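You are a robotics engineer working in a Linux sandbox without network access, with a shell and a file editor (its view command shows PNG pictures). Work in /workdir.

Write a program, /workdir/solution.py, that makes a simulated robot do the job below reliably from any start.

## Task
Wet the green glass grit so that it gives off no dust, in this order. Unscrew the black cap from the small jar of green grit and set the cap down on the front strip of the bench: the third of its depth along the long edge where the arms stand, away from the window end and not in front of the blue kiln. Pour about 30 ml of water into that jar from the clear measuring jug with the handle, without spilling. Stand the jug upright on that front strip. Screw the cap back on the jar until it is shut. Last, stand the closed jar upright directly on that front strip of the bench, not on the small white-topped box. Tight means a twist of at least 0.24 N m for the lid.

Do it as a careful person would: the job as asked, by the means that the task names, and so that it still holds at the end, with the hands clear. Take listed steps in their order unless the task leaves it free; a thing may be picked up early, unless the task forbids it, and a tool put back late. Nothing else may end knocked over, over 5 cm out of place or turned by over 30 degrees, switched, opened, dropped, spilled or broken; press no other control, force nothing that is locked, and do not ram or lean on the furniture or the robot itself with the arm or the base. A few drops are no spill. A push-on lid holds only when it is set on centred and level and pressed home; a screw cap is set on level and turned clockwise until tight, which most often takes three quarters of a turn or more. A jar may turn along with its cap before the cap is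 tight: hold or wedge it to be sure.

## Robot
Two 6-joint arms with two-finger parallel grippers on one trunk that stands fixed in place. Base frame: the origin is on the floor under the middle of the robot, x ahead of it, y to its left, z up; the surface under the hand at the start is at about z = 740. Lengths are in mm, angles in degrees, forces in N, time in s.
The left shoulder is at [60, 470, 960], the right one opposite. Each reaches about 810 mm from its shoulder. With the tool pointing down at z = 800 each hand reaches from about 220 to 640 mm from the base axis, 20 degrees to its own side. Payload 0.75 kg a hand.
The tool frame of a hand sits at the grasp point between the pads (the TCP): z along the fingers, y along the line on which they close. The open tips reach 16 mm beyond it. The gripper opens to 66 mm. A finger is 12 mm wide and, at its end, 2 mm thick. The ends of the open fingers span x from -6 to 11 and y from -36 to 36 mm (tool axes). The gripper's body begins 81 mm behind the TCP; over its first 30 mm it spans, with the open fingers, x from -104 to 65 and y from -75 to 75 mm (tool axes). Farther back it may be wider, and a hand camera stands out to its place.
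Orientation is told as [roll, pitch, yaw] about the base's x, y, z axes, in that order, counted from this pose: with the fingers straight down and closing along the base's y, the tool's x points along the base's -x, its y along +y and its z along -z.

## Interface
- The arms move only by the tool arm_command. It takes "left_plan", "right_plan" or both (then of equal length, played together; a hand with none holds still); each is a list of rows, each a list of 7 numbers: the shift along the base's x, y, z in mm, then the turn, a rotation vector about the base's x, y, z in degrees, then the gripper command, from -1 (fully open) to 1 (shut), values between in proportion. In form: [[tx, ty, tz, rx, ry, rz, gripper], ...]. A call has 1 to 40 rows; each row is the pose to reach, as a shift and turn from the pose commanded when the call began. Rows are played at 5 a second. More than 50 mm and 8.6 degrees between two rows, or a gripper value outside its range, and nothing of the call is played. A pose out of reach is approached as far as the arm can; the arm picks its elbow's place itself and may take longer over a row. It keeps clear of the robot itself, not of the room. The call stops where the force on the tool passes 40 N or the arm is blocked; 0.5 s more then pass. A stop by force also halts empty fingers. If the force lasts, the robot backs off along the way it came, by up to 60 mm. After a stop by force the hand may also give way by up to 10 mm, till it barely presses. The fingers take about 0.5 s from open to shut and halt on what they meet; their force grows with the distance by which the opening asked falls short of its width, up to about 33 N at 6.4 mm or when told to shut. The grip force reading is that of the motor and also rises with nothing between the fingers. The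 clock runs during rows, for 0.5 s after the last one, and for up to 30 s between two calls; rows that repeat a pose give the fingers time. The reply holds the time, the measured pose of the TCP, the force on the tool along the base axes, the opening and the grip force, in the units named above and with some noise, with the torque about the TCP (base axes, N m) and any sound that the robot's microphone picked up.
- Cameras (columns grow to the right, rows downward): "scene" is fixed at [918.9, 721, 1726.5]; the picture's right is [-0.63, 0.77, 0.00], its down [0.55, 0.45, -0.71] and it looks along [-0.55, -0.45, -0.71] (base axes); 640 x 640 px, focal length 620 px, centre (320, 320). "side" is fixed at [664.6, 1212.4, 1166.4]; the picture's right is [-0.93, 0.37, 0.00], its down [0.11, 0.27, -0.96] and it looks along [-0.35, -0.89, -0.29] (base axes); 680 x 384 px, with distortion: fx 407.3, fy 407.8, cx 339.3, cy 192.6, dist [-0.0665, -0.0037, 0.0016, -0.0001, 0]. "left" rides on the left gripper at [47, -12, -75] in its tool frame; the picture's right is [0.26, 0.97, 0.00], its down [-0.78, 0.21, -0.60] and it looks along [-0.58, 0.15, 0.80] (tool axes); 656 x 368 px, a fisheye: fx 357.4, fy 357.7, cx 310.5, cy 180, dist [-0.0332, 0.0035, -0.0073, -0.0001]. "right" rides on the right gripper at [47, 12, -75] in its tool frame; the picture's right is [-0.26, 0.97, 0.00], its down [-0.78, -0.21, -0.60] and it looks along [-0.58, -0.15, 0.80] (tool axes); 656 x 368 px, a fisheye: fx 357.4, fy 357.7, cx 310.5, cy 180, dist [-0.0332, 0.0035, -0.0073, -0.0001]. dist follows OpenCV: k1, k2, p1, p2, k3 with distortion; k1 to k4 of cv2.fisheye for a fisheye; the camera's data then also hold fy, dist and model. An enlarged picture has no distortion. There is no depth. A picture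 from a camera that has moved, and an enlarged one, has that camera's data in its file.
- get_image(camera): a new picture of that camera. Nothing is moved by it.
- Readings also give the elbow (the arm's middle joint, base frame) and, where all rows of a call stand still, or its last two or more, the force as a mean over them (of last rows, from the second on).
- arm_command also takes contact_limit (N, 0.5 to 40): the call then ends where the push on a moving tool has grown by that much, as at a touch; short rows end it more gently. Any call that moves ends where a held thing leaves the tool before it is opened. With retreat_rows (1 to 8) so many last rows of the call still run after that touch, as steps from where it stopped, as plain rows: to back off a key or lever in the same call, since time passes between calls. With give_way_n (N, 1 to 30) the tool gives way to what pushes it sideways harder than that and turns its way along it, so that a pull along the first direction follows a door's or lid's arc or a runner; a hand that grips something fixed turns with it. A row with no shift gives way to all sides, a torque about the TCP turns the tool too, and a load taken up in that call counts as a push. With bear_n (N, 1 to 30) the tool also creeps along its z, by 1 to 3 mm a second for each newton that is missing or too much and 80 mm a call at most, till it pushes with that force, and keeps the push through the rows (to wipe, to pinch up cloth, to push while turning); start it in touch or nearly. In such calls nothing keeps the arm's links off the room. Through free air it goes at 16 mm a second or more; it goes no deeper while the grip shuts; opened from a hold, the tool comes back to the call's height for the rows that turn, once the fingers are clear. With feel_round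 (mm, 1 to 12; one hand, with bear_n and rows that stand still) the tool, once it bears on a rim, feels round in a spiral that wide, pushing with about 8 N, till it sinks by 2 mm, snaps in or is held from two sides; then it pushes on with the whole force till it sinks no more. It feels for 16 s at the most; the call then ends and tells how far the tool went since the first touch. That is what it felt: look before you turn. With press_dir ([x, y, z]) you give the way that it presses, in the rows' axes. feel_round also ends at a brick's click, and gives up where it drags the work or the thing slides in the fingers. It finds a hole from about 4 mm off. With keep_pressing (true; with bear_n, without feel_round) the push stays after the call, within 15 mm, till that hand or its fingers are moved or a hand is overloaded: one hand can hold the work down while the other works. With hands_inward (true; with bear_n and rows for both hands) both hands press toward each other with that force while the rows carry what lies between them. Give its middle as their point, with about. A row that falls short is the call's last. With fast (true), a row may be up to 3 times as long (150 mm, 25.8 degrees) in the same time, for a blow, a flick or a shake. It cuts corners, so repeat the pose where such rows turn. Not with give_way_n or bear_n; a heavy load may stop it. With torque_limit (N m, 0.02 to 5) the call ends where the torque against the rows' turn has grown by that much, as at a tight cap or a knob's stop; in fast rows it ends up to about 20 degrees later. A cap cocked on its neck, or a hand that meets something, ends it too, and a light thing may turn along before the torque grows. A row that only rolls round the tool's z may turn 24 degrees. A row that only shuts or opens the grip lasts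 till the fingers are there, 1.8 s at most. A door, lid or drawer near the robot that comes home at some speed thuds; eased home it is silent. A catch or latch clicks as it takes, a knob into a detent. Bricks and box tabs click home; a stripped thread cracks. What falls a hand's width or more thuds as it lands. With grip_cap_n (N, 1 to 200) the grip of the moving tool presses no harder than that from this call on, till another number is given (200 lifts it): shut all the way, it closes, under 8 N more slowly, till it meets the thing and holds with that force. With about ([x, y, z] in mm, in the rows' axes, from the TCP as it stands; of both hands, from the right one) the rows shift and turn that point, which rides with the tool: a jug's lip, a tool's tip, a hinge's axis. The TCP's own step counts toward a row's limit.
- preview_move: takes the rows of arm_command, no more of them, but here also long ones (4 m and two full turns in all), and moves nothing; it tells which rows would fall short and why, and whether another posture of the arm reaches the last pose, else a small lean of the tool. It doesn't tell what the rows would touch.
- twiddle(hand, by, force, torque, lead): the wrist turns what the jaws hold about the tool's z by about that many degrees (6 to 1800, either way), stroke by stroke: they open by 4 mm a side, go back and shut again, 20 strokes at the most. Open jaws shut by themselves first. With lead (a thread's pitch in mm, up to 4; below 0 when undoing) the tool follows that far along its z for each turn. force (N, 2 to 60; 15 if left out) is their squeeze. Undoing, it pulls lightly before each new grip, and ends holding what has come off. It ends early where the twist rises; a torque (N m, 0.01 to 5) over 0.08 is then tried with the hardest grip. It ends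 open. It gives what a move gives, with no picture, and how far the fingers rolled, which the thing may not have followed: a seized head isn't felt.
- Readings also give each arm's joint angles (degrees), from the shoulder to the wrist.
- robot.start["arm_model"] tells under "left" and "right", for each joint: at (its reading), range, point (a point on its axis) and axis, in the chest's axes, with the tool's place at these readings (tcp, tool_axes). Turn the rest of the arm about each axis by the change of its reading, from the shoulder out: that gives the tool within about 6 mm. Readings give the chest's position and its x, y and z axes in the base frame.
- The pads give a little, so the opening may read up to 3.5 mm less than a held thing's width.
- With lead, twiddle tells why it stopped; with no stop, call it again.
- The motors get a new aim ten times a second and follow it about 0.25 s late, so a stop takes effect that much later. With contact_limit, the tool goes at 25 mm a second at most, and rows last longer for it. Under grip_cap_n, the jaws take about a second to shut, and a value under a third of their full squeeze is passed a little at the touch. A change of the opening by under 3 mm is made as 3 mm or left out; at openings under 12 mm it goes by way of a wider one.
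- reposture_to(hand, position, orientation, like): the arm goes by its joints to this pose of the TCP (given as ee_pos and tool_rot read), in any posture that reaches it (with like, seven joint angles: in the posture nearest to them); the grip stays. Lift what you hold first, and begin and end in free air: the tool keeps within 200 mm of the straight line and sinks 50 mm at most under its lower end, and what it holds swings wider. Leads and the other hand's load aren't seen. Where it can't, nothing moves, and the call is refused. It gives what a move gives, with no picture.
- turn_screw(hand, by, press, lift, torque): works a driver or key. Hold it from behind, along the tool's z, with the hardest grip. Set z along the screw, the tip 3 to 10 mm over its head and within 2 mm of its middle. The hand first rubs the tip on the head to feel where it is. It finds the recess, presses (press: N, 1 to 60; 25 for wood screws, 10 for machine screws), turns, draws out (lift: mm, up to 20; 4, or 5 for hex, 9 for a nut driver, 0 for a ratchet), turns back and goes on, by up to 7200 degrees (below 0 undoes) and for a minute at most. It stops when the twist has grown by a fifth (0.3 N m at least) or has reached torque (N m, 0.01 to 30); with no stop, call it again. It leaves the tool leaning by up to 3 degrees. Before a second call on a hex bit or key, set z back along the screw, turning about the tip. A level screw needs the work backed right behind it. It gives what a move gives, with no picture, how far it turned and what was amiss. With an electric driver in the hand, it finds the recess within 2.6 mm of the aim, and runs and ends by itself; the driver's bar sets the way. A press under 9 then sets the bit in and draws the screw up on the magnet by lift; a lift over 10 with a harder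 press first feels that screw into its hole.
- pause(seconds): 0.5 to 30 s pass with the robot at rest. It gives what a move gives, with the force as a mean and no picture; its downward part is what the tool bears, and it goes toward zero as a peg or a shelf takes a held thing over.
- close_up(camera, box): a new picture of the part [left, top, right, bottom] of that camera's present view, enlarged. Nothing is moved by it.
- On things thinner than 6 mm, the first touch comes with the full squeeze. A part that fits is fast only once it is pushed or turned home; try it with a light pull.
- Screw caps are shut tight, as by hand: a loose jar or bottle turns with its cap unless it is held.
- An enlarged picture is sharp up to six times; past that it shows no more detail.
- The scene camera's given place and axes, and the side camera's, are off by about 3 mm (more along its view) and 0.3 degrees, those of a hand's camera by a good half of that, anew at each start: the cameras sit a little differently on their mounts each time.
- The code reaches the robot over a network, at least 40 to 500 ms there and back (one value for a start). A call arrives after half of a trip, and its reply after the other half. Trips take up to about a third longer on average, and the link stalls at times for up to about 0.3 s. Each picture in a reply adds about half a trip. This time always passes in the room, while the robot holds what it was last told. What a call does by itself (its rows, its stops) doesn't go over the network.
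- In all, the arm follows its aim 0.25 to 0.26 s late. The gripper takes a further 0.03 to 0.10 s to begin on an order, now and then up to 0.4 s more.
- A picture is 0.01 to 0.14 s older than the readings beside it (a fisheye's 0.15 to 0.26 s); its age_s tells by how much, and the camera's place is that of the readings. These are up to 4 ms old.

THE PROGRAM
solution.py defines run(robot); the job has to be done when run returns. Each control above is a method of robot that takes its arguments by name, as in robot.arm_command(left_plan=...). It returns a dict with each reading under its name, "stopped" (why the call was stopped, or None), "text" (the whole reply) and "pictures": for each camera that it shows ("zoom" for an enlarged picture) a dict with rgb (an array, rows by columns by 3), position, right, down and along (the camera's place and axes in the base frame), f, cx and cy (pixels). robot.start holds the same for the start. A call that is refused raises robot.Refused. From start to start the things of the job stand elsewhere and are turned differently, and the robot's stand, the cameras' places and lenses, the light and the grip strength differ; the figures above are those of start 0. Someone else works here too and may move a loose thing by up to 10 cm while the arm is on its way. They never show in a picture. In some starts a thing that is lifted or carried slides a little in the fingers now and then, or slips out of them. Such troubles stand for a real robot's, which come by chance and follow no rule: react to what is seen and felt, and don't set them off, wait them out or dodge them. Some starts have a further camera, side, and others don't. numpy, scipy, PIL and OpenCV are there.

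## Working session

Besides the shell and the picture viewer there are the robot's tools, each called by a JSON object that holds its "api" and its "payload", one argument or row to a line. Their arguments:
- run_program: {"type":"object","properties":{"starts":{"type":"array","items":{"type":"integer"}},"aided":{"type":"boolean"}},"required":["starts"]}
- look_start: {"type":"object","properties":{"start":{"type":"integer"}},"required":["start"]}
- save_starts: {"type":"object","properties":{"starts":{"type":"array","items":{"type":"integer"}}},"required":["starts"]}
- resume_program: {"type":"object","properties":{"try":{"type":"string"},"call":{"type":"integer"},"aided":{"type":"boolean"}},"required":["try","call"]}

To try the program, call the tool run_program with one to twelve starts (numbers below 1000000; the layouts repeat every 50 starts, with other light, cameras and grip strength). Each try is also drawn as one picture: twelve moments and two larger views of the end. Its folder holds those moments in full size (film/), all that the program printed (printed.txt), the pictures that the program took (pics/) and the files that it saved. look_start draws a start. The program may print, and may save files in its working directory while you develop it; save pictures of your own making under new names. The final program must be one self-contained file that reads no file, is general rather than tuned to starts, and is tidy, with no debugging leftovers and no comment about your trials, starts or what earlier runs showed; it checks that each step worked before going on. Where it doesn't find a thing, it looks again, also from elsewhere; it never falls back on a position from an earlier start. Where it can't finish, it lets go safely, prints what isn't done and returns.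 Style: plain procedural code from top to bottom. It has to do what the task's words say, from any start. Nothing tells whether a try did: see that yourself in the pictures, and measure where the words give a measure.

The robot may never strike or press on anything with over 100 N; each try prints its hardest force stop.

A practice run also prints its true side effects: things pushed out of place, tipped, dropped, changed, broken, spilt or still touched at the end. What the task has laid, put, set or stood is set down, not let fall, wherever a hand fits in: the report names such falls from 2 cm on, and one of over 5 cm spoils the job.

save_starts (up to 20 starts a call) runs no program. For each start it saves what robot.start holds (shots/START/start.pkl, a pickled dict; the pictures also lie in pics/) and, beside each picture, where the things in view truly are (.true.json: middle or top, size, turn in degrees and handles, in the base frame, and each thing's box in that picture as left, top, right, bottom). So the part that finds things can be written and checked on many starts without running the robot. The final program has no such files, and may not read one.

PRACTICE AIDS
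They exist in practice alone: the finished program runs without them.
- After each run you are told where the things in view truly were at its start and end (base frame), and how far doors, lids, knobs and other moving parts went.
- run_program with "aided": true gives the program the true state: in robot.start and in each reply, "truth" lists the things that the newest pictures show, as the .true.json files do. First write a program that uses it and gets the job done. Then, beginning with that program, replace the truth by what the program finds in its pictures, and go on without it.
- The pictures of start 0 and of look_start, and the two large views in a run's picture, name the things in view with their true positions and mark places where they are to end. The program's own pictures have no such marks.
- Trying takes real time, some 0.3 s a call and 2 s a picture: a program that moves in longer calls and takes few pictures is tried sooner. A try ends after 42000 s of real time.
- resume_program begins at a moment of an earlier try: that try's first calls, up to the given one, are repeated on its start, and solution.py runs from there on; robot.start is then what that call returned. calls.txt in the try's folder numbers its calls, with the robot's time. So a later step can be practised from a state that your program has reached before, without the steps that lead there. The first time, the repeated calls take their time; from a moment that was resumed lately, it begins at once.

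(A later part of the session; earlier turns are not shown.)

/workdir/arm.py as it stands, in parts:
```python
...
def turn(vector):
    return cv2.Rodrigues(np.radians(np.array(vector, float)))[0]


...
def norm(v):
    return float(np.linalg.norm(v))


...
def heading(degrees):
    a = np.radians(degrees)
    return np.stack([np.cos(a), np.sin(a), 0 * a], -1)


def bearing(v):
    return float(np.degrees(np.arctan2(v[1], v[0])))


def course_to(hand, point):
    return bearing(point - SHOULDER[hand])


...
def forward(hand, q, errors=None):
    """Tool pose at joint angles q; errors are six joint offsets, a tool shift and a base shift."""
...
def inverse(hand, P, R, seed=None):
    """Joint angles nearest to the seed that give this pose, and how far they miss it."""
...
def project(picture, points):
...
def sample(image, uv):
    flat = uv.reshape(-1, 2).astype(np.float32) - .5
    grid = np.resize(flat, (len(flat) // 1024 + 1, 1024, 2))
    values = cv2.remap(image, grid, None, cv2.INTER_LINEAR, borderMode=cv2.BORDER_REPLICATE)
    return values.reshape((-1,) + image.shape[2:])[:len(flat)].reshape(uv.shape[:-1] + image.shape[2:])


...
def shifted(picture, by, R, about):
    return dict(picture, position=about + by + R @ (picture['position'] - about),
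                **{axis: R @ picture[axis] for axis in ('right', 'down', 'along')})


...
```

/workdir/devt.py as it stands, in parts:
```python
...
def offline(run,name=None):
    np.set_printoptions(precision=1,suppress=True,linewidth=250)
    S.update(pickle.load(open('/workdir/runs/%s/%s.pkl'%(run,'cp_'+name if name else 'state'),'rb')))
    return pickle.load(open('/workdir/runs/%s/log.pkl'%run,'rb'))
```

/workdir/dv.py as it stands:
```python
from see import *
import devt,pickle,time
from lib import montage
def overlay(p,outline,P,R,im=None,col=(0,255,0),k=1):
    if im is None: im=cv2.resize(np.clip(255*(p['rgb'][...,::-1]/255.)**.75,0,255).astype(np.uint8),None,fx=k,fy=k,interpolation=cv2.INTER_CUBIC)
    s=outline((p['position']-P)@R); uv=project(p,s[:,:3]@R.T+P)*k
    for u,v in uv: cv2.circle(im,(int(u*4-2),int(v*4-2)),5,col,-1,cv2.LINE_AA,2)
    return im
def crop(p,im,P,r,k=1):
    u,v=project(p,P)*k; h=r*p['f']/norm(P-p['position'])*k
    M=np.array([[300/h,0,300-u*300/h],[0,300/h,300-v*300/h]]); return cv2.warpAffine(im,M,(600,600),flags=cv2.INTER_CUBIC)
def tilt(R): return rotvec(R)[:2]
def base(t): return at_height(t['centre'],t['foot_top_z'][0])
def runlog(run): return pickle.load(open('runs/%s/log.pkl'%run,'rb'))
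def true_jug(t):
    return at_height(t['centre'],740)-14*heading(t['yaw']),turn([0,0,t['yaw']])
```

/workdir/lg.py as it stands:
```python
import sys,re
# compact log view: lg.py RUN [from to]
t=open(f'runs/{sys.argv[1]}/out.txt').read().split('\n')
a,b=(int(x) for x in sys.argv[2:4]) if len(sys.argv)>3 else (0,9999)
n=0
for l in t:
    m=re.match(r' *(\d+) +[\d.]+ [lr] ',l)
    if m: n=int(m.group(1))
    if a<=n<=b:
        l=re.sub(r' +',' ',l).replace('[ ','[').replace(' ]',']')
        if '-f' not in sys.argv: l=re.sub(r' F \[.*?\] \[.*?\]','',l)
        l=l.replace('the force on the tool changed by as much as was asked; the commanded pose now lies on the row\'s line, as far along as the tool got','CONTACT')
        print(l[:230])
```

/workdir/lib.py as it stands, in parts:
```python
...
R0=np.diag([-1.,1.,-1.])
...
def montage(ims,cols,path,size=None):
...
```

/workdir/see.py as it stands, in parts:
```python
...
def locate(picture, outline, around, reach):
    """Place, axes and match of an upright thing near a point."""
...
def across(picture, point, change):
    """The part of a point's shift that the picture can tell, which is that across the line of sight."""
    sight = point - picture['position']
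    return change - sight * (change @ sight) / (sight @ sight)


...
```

View /workdir/view/a.png

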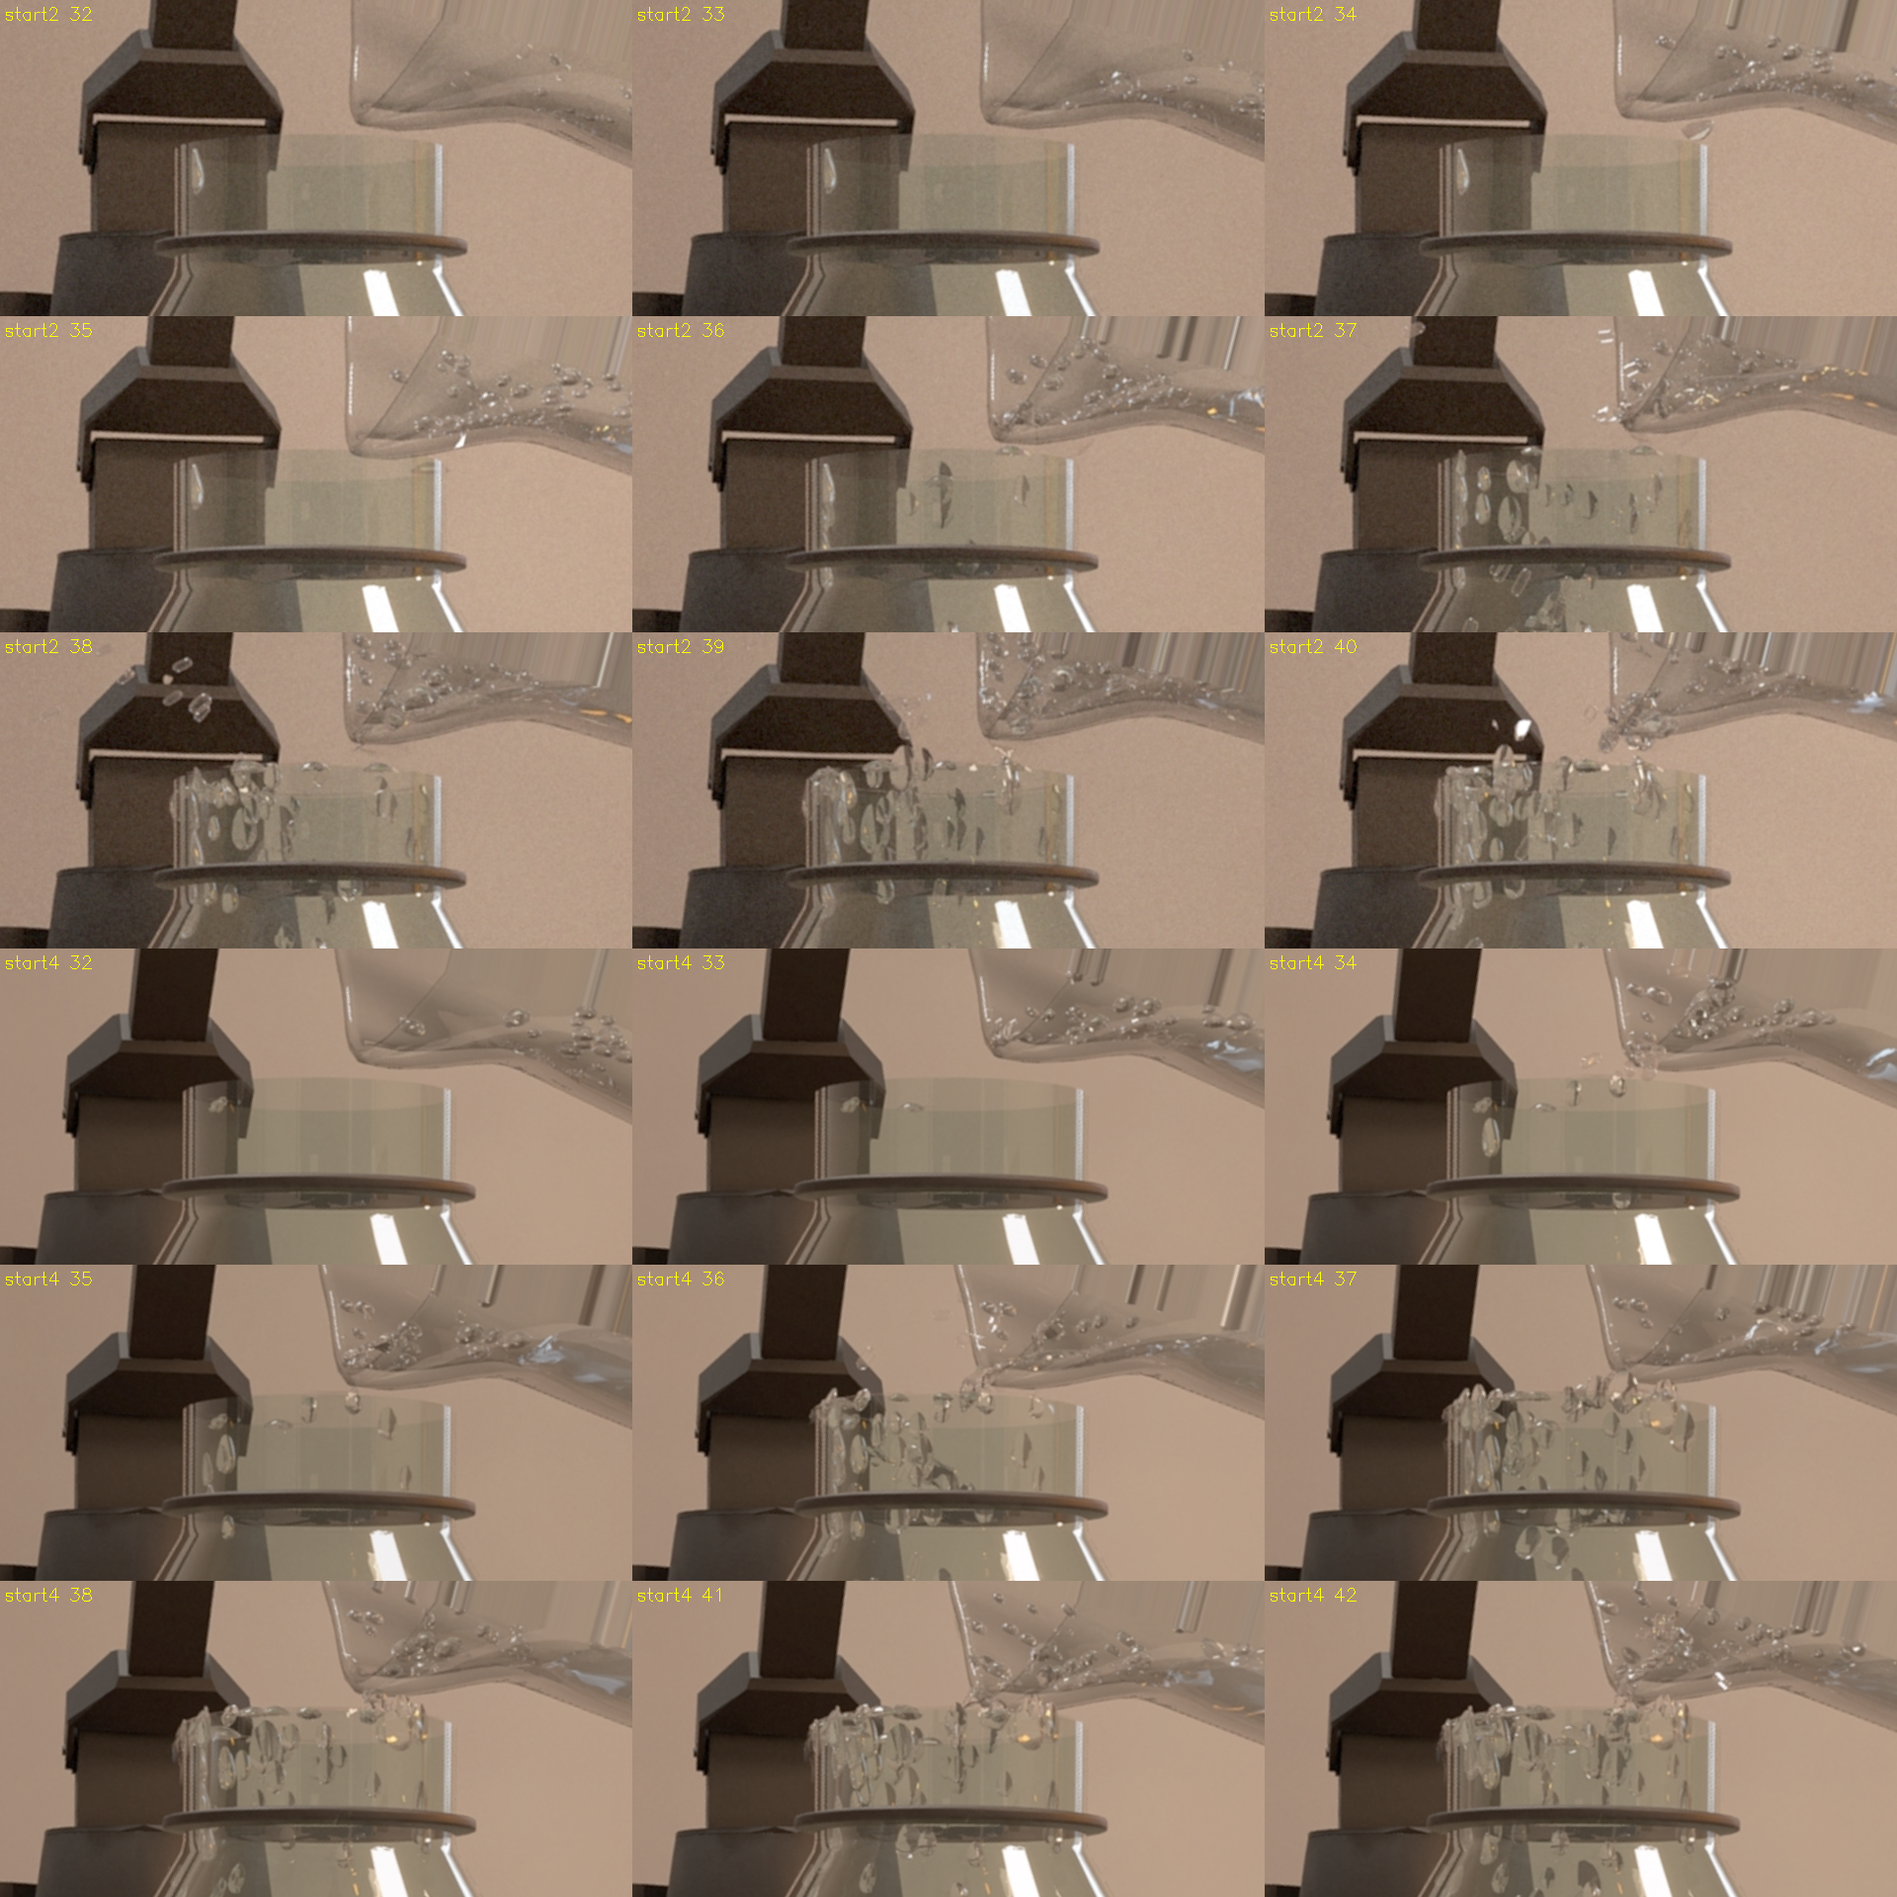

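```bash
cd /workdir && cat > t18.py <<'E'
from dv import *
import job
ims=[]
for run in ('026_start2','026_start4'):
    L=devt.offline(run,'brought')
    idx=[i for i,e in enumerate(L) if e['tag']=='frame_jar']
    for i in idx[-2:]:
        p=L[i]['picture']
        jar,_,m=locate(p,open_jar_outline,S['jar'],12)
        p=shifted(p,across(p,jar,S['jar']-jar),LEVEL,jar)
        P,R=L[i]['poses']['left']; hp,hr=S['hang']; foot,J=P+R@hp,R@hr
        im=overlay(p,jug_outline,foot,J,k=2); overlay(p,open_jar_outline,S['jar'],LEVEL,im,(0,0,255),2)
        print(run,i,p['rgb'].shape,p['f'],foot+J@job.LIP-S['jar'],p['position']-S['jar'])
        ims.append(cv2.resize(im,(900,int(900*im.shape[0]/im.shape[1]))) if i==idx[-2] else cv2.resize(crop(p,im,S['jar']+80*UP,45,2),(900,900)))
montage(ims,2,'view/a.png',900)
E
python t18.py; python lg.py 026_start2 74 82
```

```text
026_start2 21 (656, 656, 3) 542.2 [  8.3   5.5 118.4] [ 100.8 -239.8   45.8]
026_start2 22 (656, 656, 3) 536.3 [ 4.5  4.9 83.6] [  99.7 -240.1   45. ]
026_start4 21 (656, 656, 3) 547.5 [  2.6   7.4 115.4] [  95.8 -239.5   43.6]
026_start4 22 (656, 656, 3) 538.5 [ 5.5  5.3 85.2] [  95.9 -239.6   43.2]
 74 121.4 l move<shift [447.6 234.5 862.5] q [33.2 33.5 135.3 6.9 -69.5 -4.] o 6.4
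 true jug [423, 170, 834, 65, 4]
CHECKPOINT jug 74 real 168
 75 123.5 l move<shift [445.1 235.1 990.] q [33.3 5.9 137.1 9.5 -43.6 -9.4] o 6.4
 true jug [420, 172, 961, 65, 4]
 76 127.0 l travel<bring_jug [498.7 -34.4 996.5] q [47.8 35. 85.3 -2.1 -20.4 1.3] o 6.4
 true jug [448, -79, 974, 42, 1]
 77 130.9 l bring_jug<wet_grit [484.5 -51.3 1014.2] q [52.7 35.1 83.6 21.3 -23.1 -68.1] o 6.4
 true jug [467, -66, 938, 43, 49]
CHECKPOINT near 77 real 182
 frame [0.2 -0.9 -0.8] [0.2 -0.8 -0.9] 0.71
 79 132.8 r reposture<watch [438.5 -311.2 858.] q [1.2 40.4 90.9 52.9 88.1 -136.8] o 66.1
 frame [-1.4 -0.6 1.2] [-1.5 -0.4 1.2] 0.61
 jug [1.9 1.7 5.1] [-0.7 -0.5 0.9] 0.34 [0.31, 0.38]
 81 136.8 l move<bring_jug [474.9 -62.8 996.2] q [54.2 37.3 83.2 22.2 -24.8 -75.1] o 6.4
 true jug [463, -71, 917, 41, 55]
 frame [-1. -1.7 1.6] [-1.6 -0.4 1.3] 0.6
 jug [0.1 -1.3 0.5] [-0.5 0.2 0.2] 0.38 [0.38]
CHECKPOINT brought 82 real 195
```

View /workdir/view/a.png

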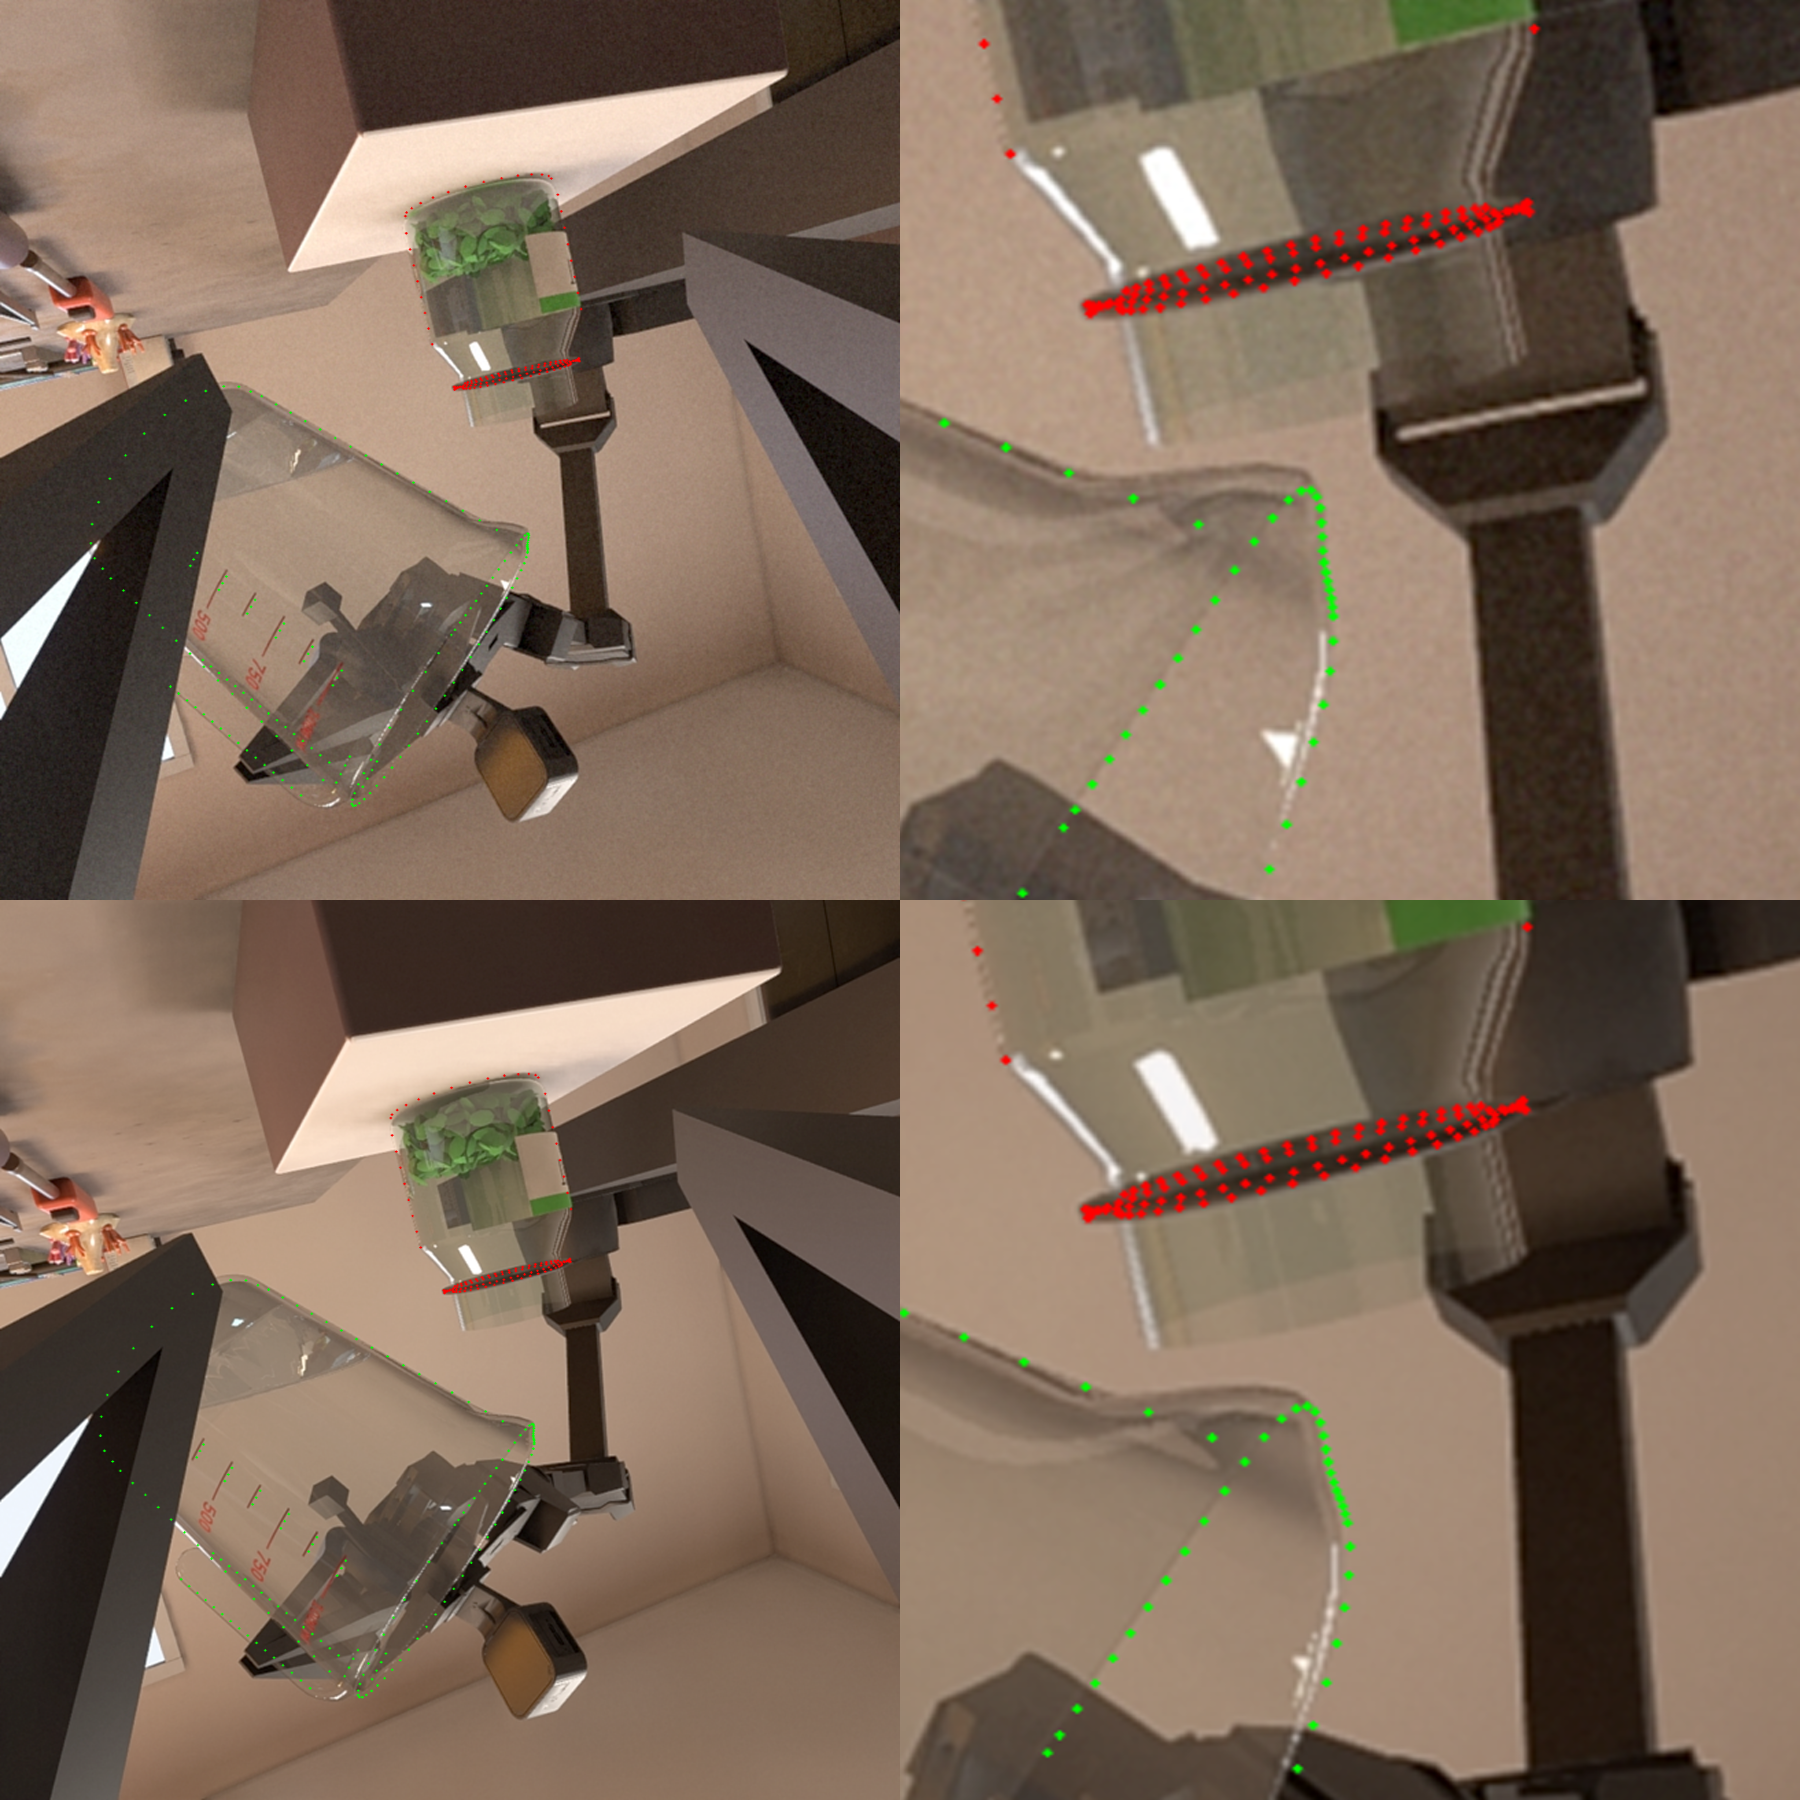

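```bash
cd /workdir && cat > t19.py <<'E'
from dv import *
import job
ims=[]
for run in ('026_start2','026_start4'):
    L=devt.offline(run,'brought')
    i=[i for i,e in enumerate(L) if e['tag']=='frame_jar'][-1]
    p=L[i]['picture']
    jar,_,m=locate(p,open_jar_outline,S['jar'],12)
    p=shifted(p,across(p,jar,S['jar']-jar),LEVEL,jar)
    P,R=L[i]['poses']['left']; hp,hr=S['hang']; foot,J=P+R@hp,R@hr
    xs=np.linspace(-80,-40,800); zs=np.linspace(152,107,900)
    g=foot+xs[None,:,None]*J[:,0]+zs[:,None,None]*J[:,2]
    im=np.ascontiguousarray(np.clip(2.2*(sample(p['rgb'],project(p,g))[...,::-1].astype(float)-70),0,255).astype(np.uint8))
    for x in range(-80,-40,5):
        u=int((x+80)*20); im[:,u:u+1:]=im[:,u:u+1]//2; cv2.putText(im,str(x),(u+2,14),0,.5,(0,255,255),1)
    for z in range(110,152,5):
        v=int((152-z)*20); im[v]=im[v]//2; cv2.putText(im,str(z),(2,v-2),0,.5,(0,255,255),1)
    right=np.cross(S['jar']-p['position'],UP); right/=norm(right)
    xs=np.linspace(-25,25,1000); zs=np.linspace(95,50,900)
    g=S['jar']+xs[None,:,None]*right+zs[:,None,None]*UP
    im2=np.ascontiguousarray(np.clip(1.6*(sample(p['rgb'],project(p,g))[...,::-1].astype(float)-20),0,255).astype(np.uint8))
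    for x in range(-25,25,5):
        u=int((x+25)*20); im2[:,u:u+1:]=im2[:,u:u+1]//2; cv2.putText(im2,str(x),(u+2,14),0,.5,(0,255,255),1)
    for z in range(55,95,5):
        v=int((95-z)*20); im2[v]=im2[v]//2; cv2.putText(im2,str(z),(2,v-2),0,.5,(0,255,255),1)
    ims.append(np.hstack([im,im2]))
cv2.imwrite('view/a.png',np.vstack(ims))
E
python t19.py
```

```text
(no output)
```

View /workdir/view/a.png

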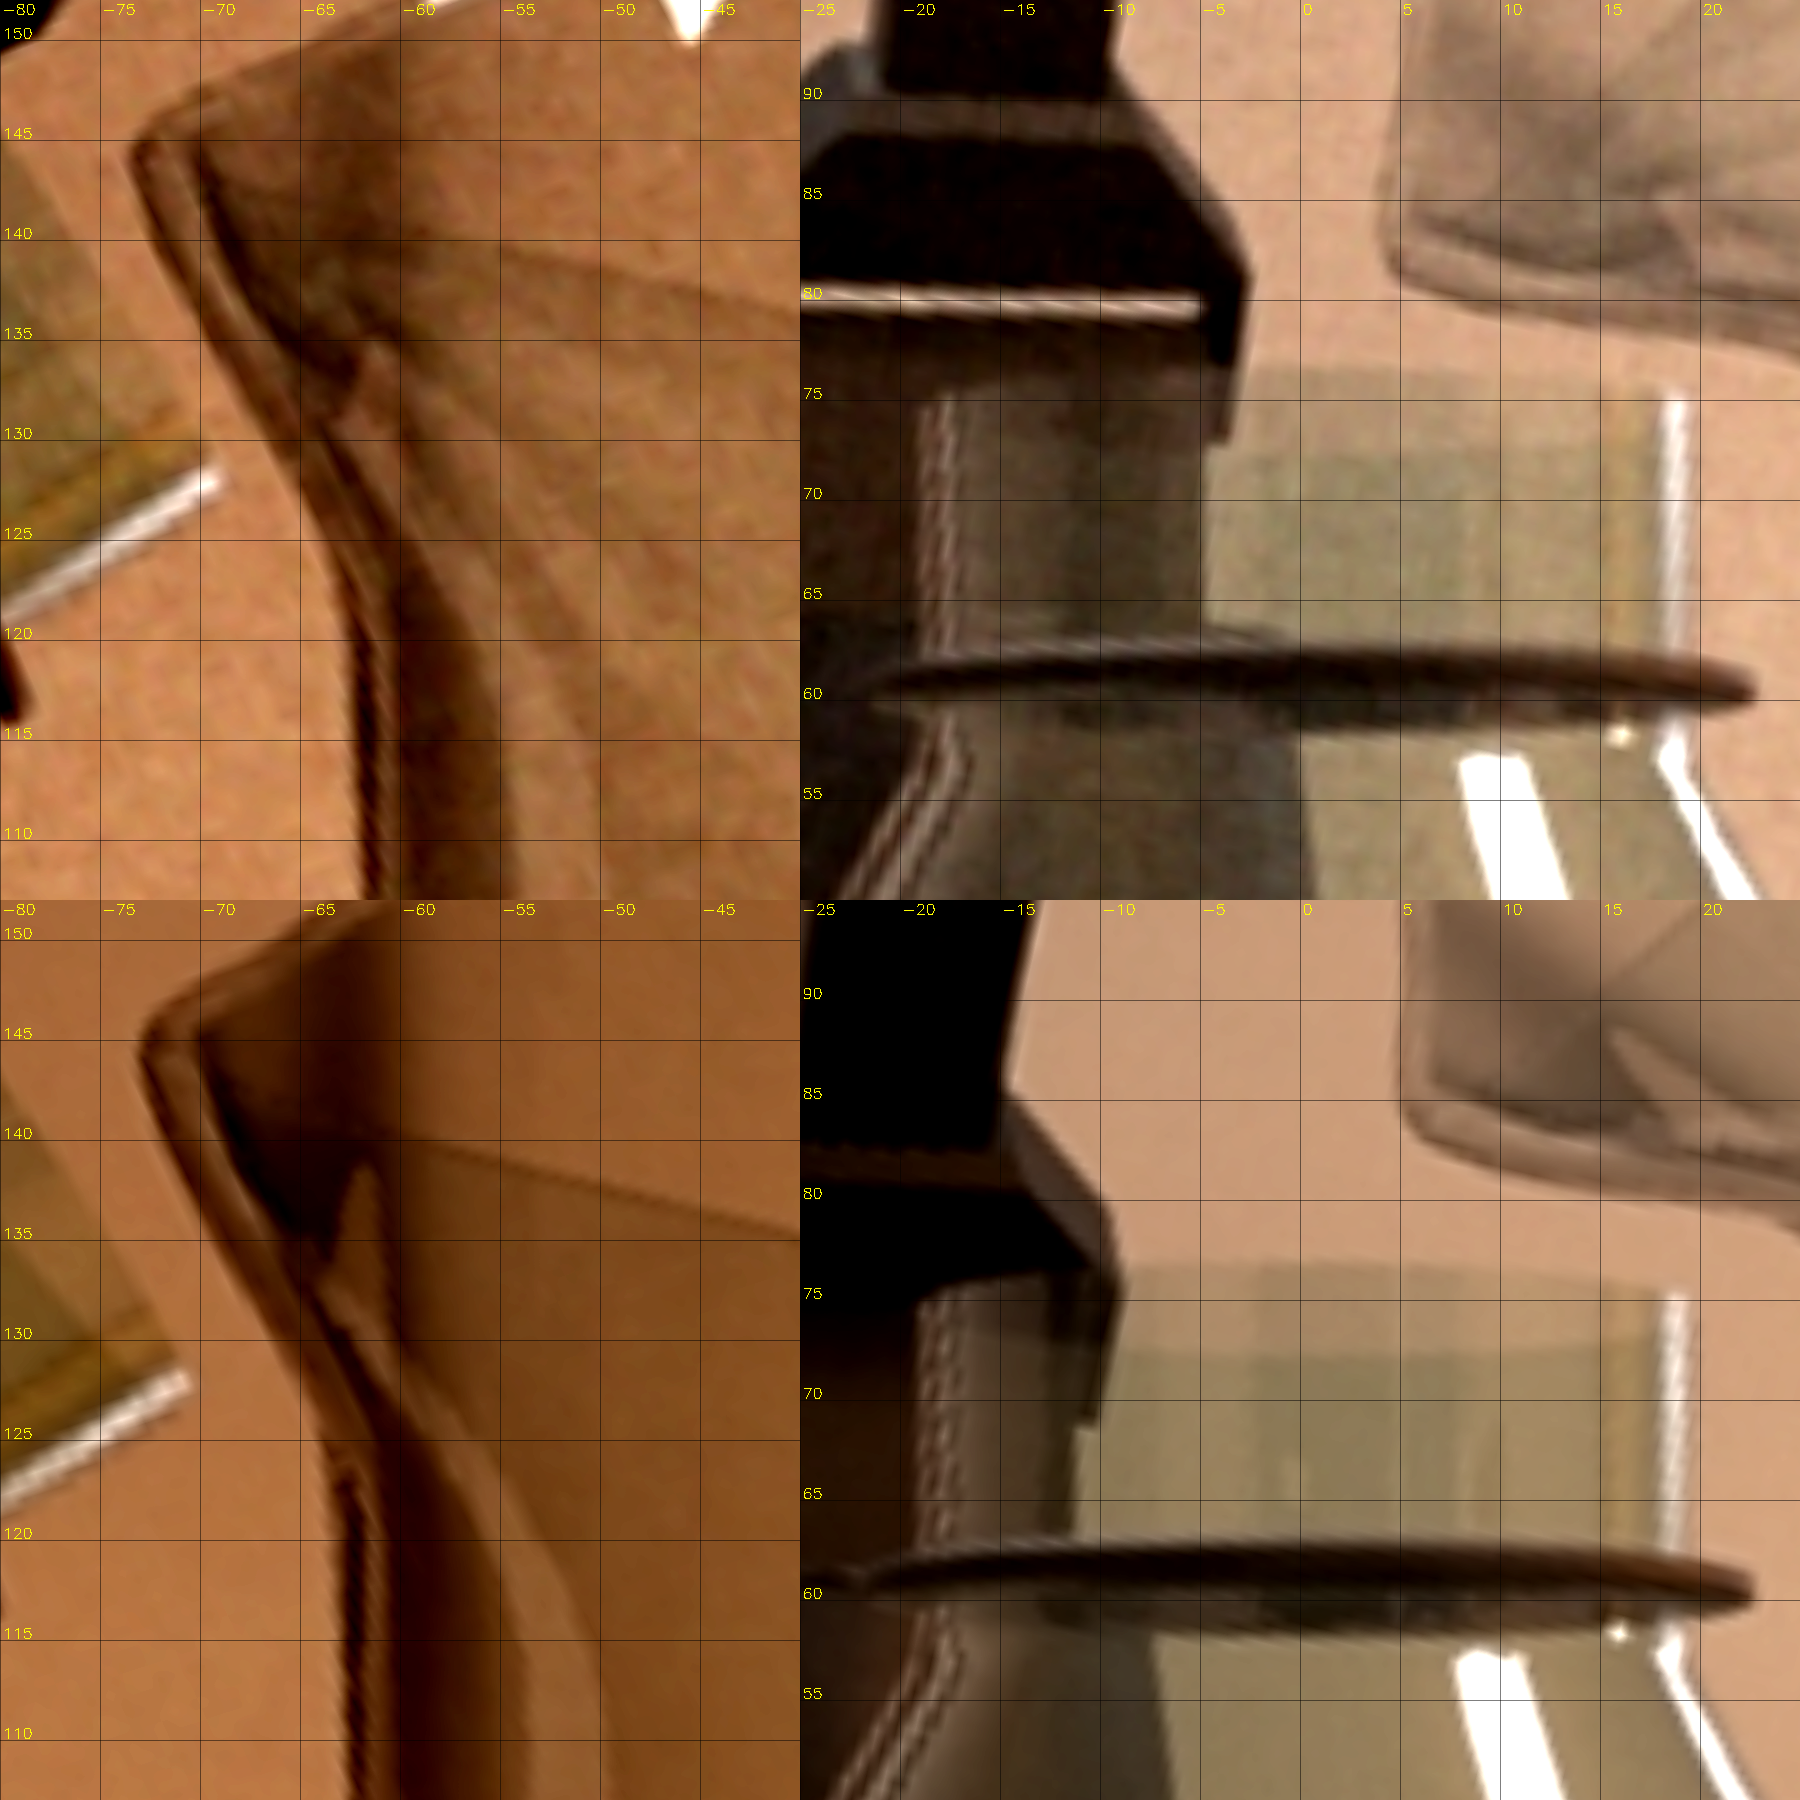

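```bash
cd /workdir && cat > t20.py <<'E'
from dv import *
import job
devt.offline('026_start4','brought')
SP=np.array([-68.,0,132.5])
def pp(tilt,h,off):
    behind=course_to('left',S['jar'])+off
    J,(p,r)=turn(behind*UP)@turn([0,-tilt,0]),S['hang']
    return S['jar']+(74.5+h)*UP+18*heading(behind)-J@SP-J@r.T@p,J@r.T
def wrist(q,tilt,free):
    p,r=S['hang']; sp=p+r@SP; P0,R0=forward('left',q,S['errors']['left']); goal=P0+R0@sp
    free=np.eye(6)[free]
    def miss(x):
        P,R=forward('left',q+x@free,S['errors']['left'])
        return np.r_[(P+R@sp-goal)*[1,1,2],10*(np.degrees(np.arccos((R@r)[2,2]))-tilt),.02*x]
    x=least_squares(miss,np.zeros(len(free))).x
    P,R=forward('left',q+x@free,S['errors']['left']); J=R@r
    return x@free,P+R@sp-goal,np.degrees(np.arcsin(J[2,1])),bearing(-J[:,2])
S['errors']['left']=np.zeros(12)
for jar in ([330,-100],[380,-150],[430,-200],[430,-100],[330,-200]):
    S['jar']=np.array([*jar,806.])
    for off in (100,107,115,123,130):
        q,m=inverse('left',*pp(70,2,off),np.array([55,45,65,45,-25,-110.]))
        print(jar,off,'q',q,round(m,1))
        for t in (60,78):
            print('      ',t,*[np.round(a,1) for a in wrist(q,t,[3,4,5])],'| 46:',*[np.round(a,1) for a in wrist(q,t,[3,5])[:2]])
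E
python t20.py
```

```text
[330, -100] 100 q [ 57.1  25.5  99.7  14.7 -33.3 -79.5] 0.0
       60 [ 0.   0.   0.  16.2  3.  -3.4] [-0.  0.  0.] 4.6 45.7 | 46: [ 0.   0.   0.  19.6  0.  -6.2] [14.5  0.2  5.5]
       78 [  0.    0.    0.  -11.1  -2.6   1.4] [ 0. -0. -0.] -2.6 28.6 | 46: [  0.    0.    0.  -10.5   0.    1. ] [-3.6  5.6 -8.3]
[330, -100] 107 q [ 60.4  24.3 101.8  31.2 -37.4 -92.3] 0.0
       60 [ 0.   0.   0.  14.9  1.2 -1.6] [-0. -0.  0.] 4.6 52.7 | 46: [ 0.   0.   0.  16.3  0.  -2.5] [5.7 1.2 1.4]
       78 [  0.    0.    0.  -10.9  -1.1   0.8] [ 0.  0. -0.] -2.6 35.6 | 46: [  0.    0.    0.  -11.9   0.    1.5] [-4.3  0.6 -2.9]
[330, -100] 115 q [  64.5   23.8  102.7   46.9  -43.9 -103.5] 0.0
       60 [ 0.   0.   0.  13.  -0.4  1. ] [-0. -0.  0.] 4.6 60.7 | 46: [ 0.   0.   0.  12.6  0.   1.2] [-1.5 -0.6 -0.3]
       78 [ 0.   0.   0.  -9.8  0.4 -0.7] [ 0.  0. -0.] -2.5 43.6 | 46: [ 0.   0.   0.  -9.4  0.  -1. ] [1.7 0.5 0.6]
[330, -100] 123 q [  68.6   24.2  102.    59.6  -51.5 -111.7] 0.0
       60 [ 0.   0.   0.  11.3 -1.5  3.4] [ 0. -0. -0.] 4.6 68.7 | 46: [ 0.   0.   0.  10.1  0.   3.9] [-5.5 -3.4 -0.8]
       78 [ 0.   0.   0.  -8.6  1.4 -2.4] [-0.  0.  0.] -2.5 51.6 | 46: [ 0.   0.   0.  -7.1  0.  -3.2] [5.8 3.2 1.5]
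[330, -100] 130 q [  72.    25.4  100.    68.8  -58.7 -117.1] 0.0
       60 [ 0.   0.   0.  10.1 -2.1  5.3] [ 0. -0. -0.] 4.6 75.7 | 46: [0.  0.  0.  8.7 0.  5.5] [-7.2 -5.9 -0.9]
       78 [ 0.   0.   0.  -7.6  2.1 -3.7] [-0.  0.  0.] -2.5 58.6 | 46: [ 0.   0.   0.  -5.9  0.  -4.5] [7.2 5.8 1.6]
[380, -150] 100 q [ 56.2  36.4  80.1  21.5 -25.3 -86.7] 0.0
       60 [ 0.   0.   0.  21.5  1.5 -9.2] [-0.  0.  0.] 4.6 47.6 | 46: [  0.    0.    0.   24.1   0.  -11.3] [7.2 1.1 1.5]
       78 [  0.    0.    0.  -14.7  -2.    5.4] [ 0. -0. -0.] -2.6 30.5 | 46: [  0.    0.    0.  -14.9   0.    5.6] [-4.2  3.8 -6.4]
[380, -150] 107 q [  59.1   35.1   82.6   39.3  -30.8 -101.7] 0.0
       60 [ 0.   0.   0.  17.5 -0.5 -4.7] [-0.  0.  0.] 4.6 54.6 | 46: [ 0.   0.   0.  16.8  0.  -4.2] [-2.3 -0.7 -0.3]
       78 [  0.    0.    0.  -13.3  -0.1   3.6] [ 0. -0. -0.] -2.6 37.5 | 46: [  0.    0.    0.  -13.4   0.    3.7] [-0.5 -0.  -0.2]
[380, -150] 115 q [  62.6   34.5   83.6   54.3  -38.5 -113.3] 0.0
       60 [ 0.   0.   0.  13.8 -2.  -0.3] [-0. -0.  0.] 4.6 62.6 | 46: [ 0.   0.   0.  12.   0.   0.7] [-7.7 -3.8 -0.8]
       78 [  0.    0.    0.  -10.8   1.4   0.8] [ 0.  0. -0.] -2.6 45.5 | 46: [ 0.   0.   0.  -9.   0.  -0.6] [6.2 2.6 1.6]
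[380, -150] 123 q [  66.1   35.    82.7   65.6  -47.2 -121.3] 0.0
       60 [ 0.   0.   0.  11.3 -3.   2.9] [ 0. -0. -0.] 4.6 70.6 | 46: [0.  0.  0.  9.3 0.  3.6] [-9.9 -7.  -0.7]
       78 [ 0.   0.   0.  -8.8  2.5 -1.7] [-0.  0.  0.] -2.5 53.5 | 46: [ 0.   0.   0.  -6.5  0.  -3.1] [8.8 6.1 1.6]
[380, -150] 130 q [  69.    36.3   80.4   73.5  -55.1 -126.6] 0.0
       60 [ 0.   0.   0.   9.9 -3.6  5. ] [ 0. -0. -0.] 4.6 77.6 | 46: [0.  0.  0.  7.8 0.  5.3] [-10.4  -9.7  -0.6]
       78 [ 0.   0.   0.  -7.5  3.1 -3.3] [-0.  0.  0.] -2.5 60.5 | 46: [ 0.   0.   0.  -5.3  0.  -4.4] [9.2 8.8 1.4]
[430, -200] 100 q [  55.3   50.8   52.9   42.4  -14.6 -108.5] 0.0
       60 [  0.    0.    0.   31.4  -2.8 -19.9] [-0.  0.  0.] 4.6 49.2 | 46: [  0.    0.    0.   27.2   0.  -16.5] [-10.4  -3.   -0.2]
       78 [  0.    0.    0.  -27.   -0.2  18.3] [ 0. -0. -0.] -2.6 32.1 | 46: [  0.    0.    0.  -27.3   0.   18.7] [-0.7  0.2 -0.5]
[430, -200] 107 q [  57.9   48.9   56.6   58.3  -23.  -122.6] 0.0
       60 [ 0.   0.   0.  19.4 -3.9 -7.2] [-0.  0.  0.] 4.6 56.2 | 46: [ 0.   0.   0.  15.8  0.  -4.8] [-13.6  -5.7  -0.1]
       78 [  0.    0.    0.  -17.4   2.1   8.4] [ 0. -0. -0.] -2.6 39.1 | 46: [  0.    0.    0.  -13.    0.    4.4] [9.1 3.  1.9]
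[430, -200] 115 q [  61.    48.1   58.1   69.   -32.8 -131.4] 0.0
       60 [ 0.   0.   0.  13.4 -4.7 -0.6] [-0. -0.  0.] 4.6 64.2 | 46: [ 0.   0.   0.  10.6  0.   0.7] [-14.7  -8.9   0.1]
       78 [  0.    0.    0.  -11.4   3.4   2. ] [ 0.  0. -0.] -2.5 47.1 | 46: [ 0.   0.   0.  -7.7  0.  -1. ] [11.7  7.   1.4]
[430, -200] 123 q [  64.1   48.8   56.8   76.9  -42.9 -137.4] 0.0
       60 [ 0.   0.   0.  10.3 -5.2  3.1] [ 0. -0. -0.] 4.6 72.2 | 46: [0.  0.  0.  8.  0.  3.6] [-14.5 -11.9   0.4]
       78 [ 0.   0.   0.  -8.3  4.1 -1.5] [-0.  0.  0.] -2.5 55.1 | 46: [ 0.   0.   0.  -5.5  0.  -3.3] [11.8 10.2  0.9]
[430, -200] 130 q [  66.7   50.6   53.3   82.4  -51.7 -141.9] 0.0
       60 [ 0.   0.   0.   8.7 -5.6  5.3] [ 0. -0. -0.] 4.6 79.2 | 46: [0.  0.  0.  6.7 0.  5.3] [-13.7 -14.6   0.7]
       78 [ 0.   0.   0.  -6.6  4.6 -3.5] [-0.  0.  0.] -2.5 62.1 | 46: [ 0.   0.   0.  -4.4  0.  -4.6] [11.  12.7  0.5]
[430, -100] 100 q [ 50.2  33.3  85.9  19.2 -27.7 -84.2] 0.0
       60 [ 0.   0.   0.  19.7  2.  -7.3] [-0.  0.  0.] 4.6 53.3 | 46: [ 0.   0.   0.  22.9  0.  -9.8] [9.7 2.3 2.5]
       78 [  0.    0.    0.  -13.4  -2.2   4. ] [ 0. -0. -0.] -2.6 36.2 | 46: [  0.    0.    0.  -13.3   0.    4. ] [-4.6  3.9 -7.1]
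[430, -100] 107 q [ 53.2  32.   88.2  36.6 -32.7 -98.5] 0.0
       60 [ 0.   0.   0.  16.7  0.  -3.8] [-0.  0.  0.] 4.6 60.3 | 46: [ 0.   0.   0.  16.8  0.  -3.8] [0.2 0.1 0. ]
       78 [  0.    0.    0.  -12.5  -0.4   2.7] [ 0. -0. -0.] -2.6 43.2 | 46: [  0.    0.    0.  -13.    0.    3.1] [-1.9 -0.2 -1. ]
[430, -100] 115 q [  56.9   31.4   89.2   51.9  -40.  -110.2] 0.0
       60 [ 0.   0.   0.  13.6 -1.5  0. ] [-0. -0.  0.] 4.6 68.3 | 46: [ 0.   0.   0.  12.2  0.   0.8] [-5.6 -3.4 -0.7]
       78 [  0.    0.    0.  -10.6   1.1   0.4] [ 0.  0. -0.] -2.6 51.2 | 46: [ 0.   0.   0.  -9.1  0.  -0.7] [4.6 2.3 1.4]
[430, -100] 123 q [  60.5   31.9   88.4   63.7  -48.4 -118.3] 0.0
       60 [ 0.   0.   0.  11.4 -2.5  3. ] [ 0. -0. -0.] 4.6 76.3 | 46: [0.  0.  0.  9.5 0.  3.6] [-8.  -6.9 -0.8]
       78 [ 0.   0.   0.  -8.8  2.2 -1.8] [-0.  0.  0.] -2.5 59.2 | 46: [ 0.   0.   0.  -6.7  0.  -3.1] [7.3 6.  1.6]
[430, -100] 130 q [  63.6   33.1   86.1   71.9  -56.1 -123.6] 0.0
       60 [ 0.   0.   0.  10.  -3.2  5. ] [ 0. -0. -0.] 4.6 83.3 | 46: [0.  0.  0.  8.1 0.  5.3] [-8.6 -9.6 -0.7]
       78 [ 0.   0.   0.  -7.6  2.8 -3.4] [-0.  0.  0.] -2.5 66.2 | 46: [ 0.   0.   0.  -5.4  0.  -4.5] [7.8 8.8 1.5]
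[330, -200] 100 q [ 61.8  41.   71.5  25.9 -21.8 -91.3] 0.0
       60 [  0.    0.    0.   24.7   0.5 -12.7] [-0.  0.  0.] 4.6 42.3 | 46: [  0.    0.    0.   25.6   0.  -13.4] [2.3 0.2 0.3]
       78 [  0.    0.    0.  -17.3  -1.6   8.2] [ 0. -0. -0.] -2.6 25.2 | 46: [  0.    0.    0.  -17.8   0.    8.7] [-3.7  3.2 -5.2]
[330, -200] 107 q [  64.6   39.6   74.3   44.1  -28.  -107.1] 0.0
       60 [ 0.   0.   0.  18.5 -1.5 -5.9] [-0.  0.  0.] 4.6 49.3 | 46: [ 0.   0.   0.  16.8  0.  -4.7] [-6.2 -1.5 -0.6]
       78 [  0.    0.    0.  -14.6   0.5   5.1] [ 0. -0. -0.] -2.6 32.2 | 46: [  0.    0.    0.  -13.8   0.    4.4] [2.2 0.1 0.8]
[330, -200] 115 q [  67.9   39.    75.4   58.4  -36.5 -118.5] 0.0
       60 [ 0.   0.   0.  14.  -2.8 -0.7] [-0. -0.  0.] 4.6 57.3 | 46: [ 0.   0.   0.  11.6  0.   0.6] [-10.6  -4.3  -0.7]
       78 [  0.    0.    0.  -11.2   2.    1.3] [ 0.  0. -0.] -2.6 40.2 | 46: [ 0.   0.   0.  -8.6  0.  -0.6] [8.5 3.  1.7]
[330, -200] 123 q [  71.3   39.5   74.4   68.8  -45.6 -126.1] 0.0
       60 [ 0.   0.   0.  11.2 -3.7  2.8] [ 0. -0. -0.] 4.6 65.3 | 46: [0.  0.  0.  8.9 0.  3.5] [-12.4  -7.4  -0.5]
       78 [ 0.   0.   0.  -8.8  3.  -1.5] [0. 0. 0.] -2.5 48.2 | 46: [ 0.   0.   0.  -6.2  0.  -3.2] [10.6  6.4  1.5]
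[330, -200] 130 q [  74.1   40.9   71.8   76.   -53.8 -131.2] 0.0
       60 [ 0.   0.   0.   9.6 -4.2  5. ] [ 0. -0. -0.] 4.6 72.3 | 46: [0.  0.  0.  7.4 0.  5.3] [-12.7 -10.1  -0.2]
       78 [ 0.   0.   0.  -7.3  3.6 -3.3] [-0.  0.  0.] -2.5 55.2 | 46: [ 0.   0.   0.  -5.   0.  -4.5] [10.9  9.   1.2]
```

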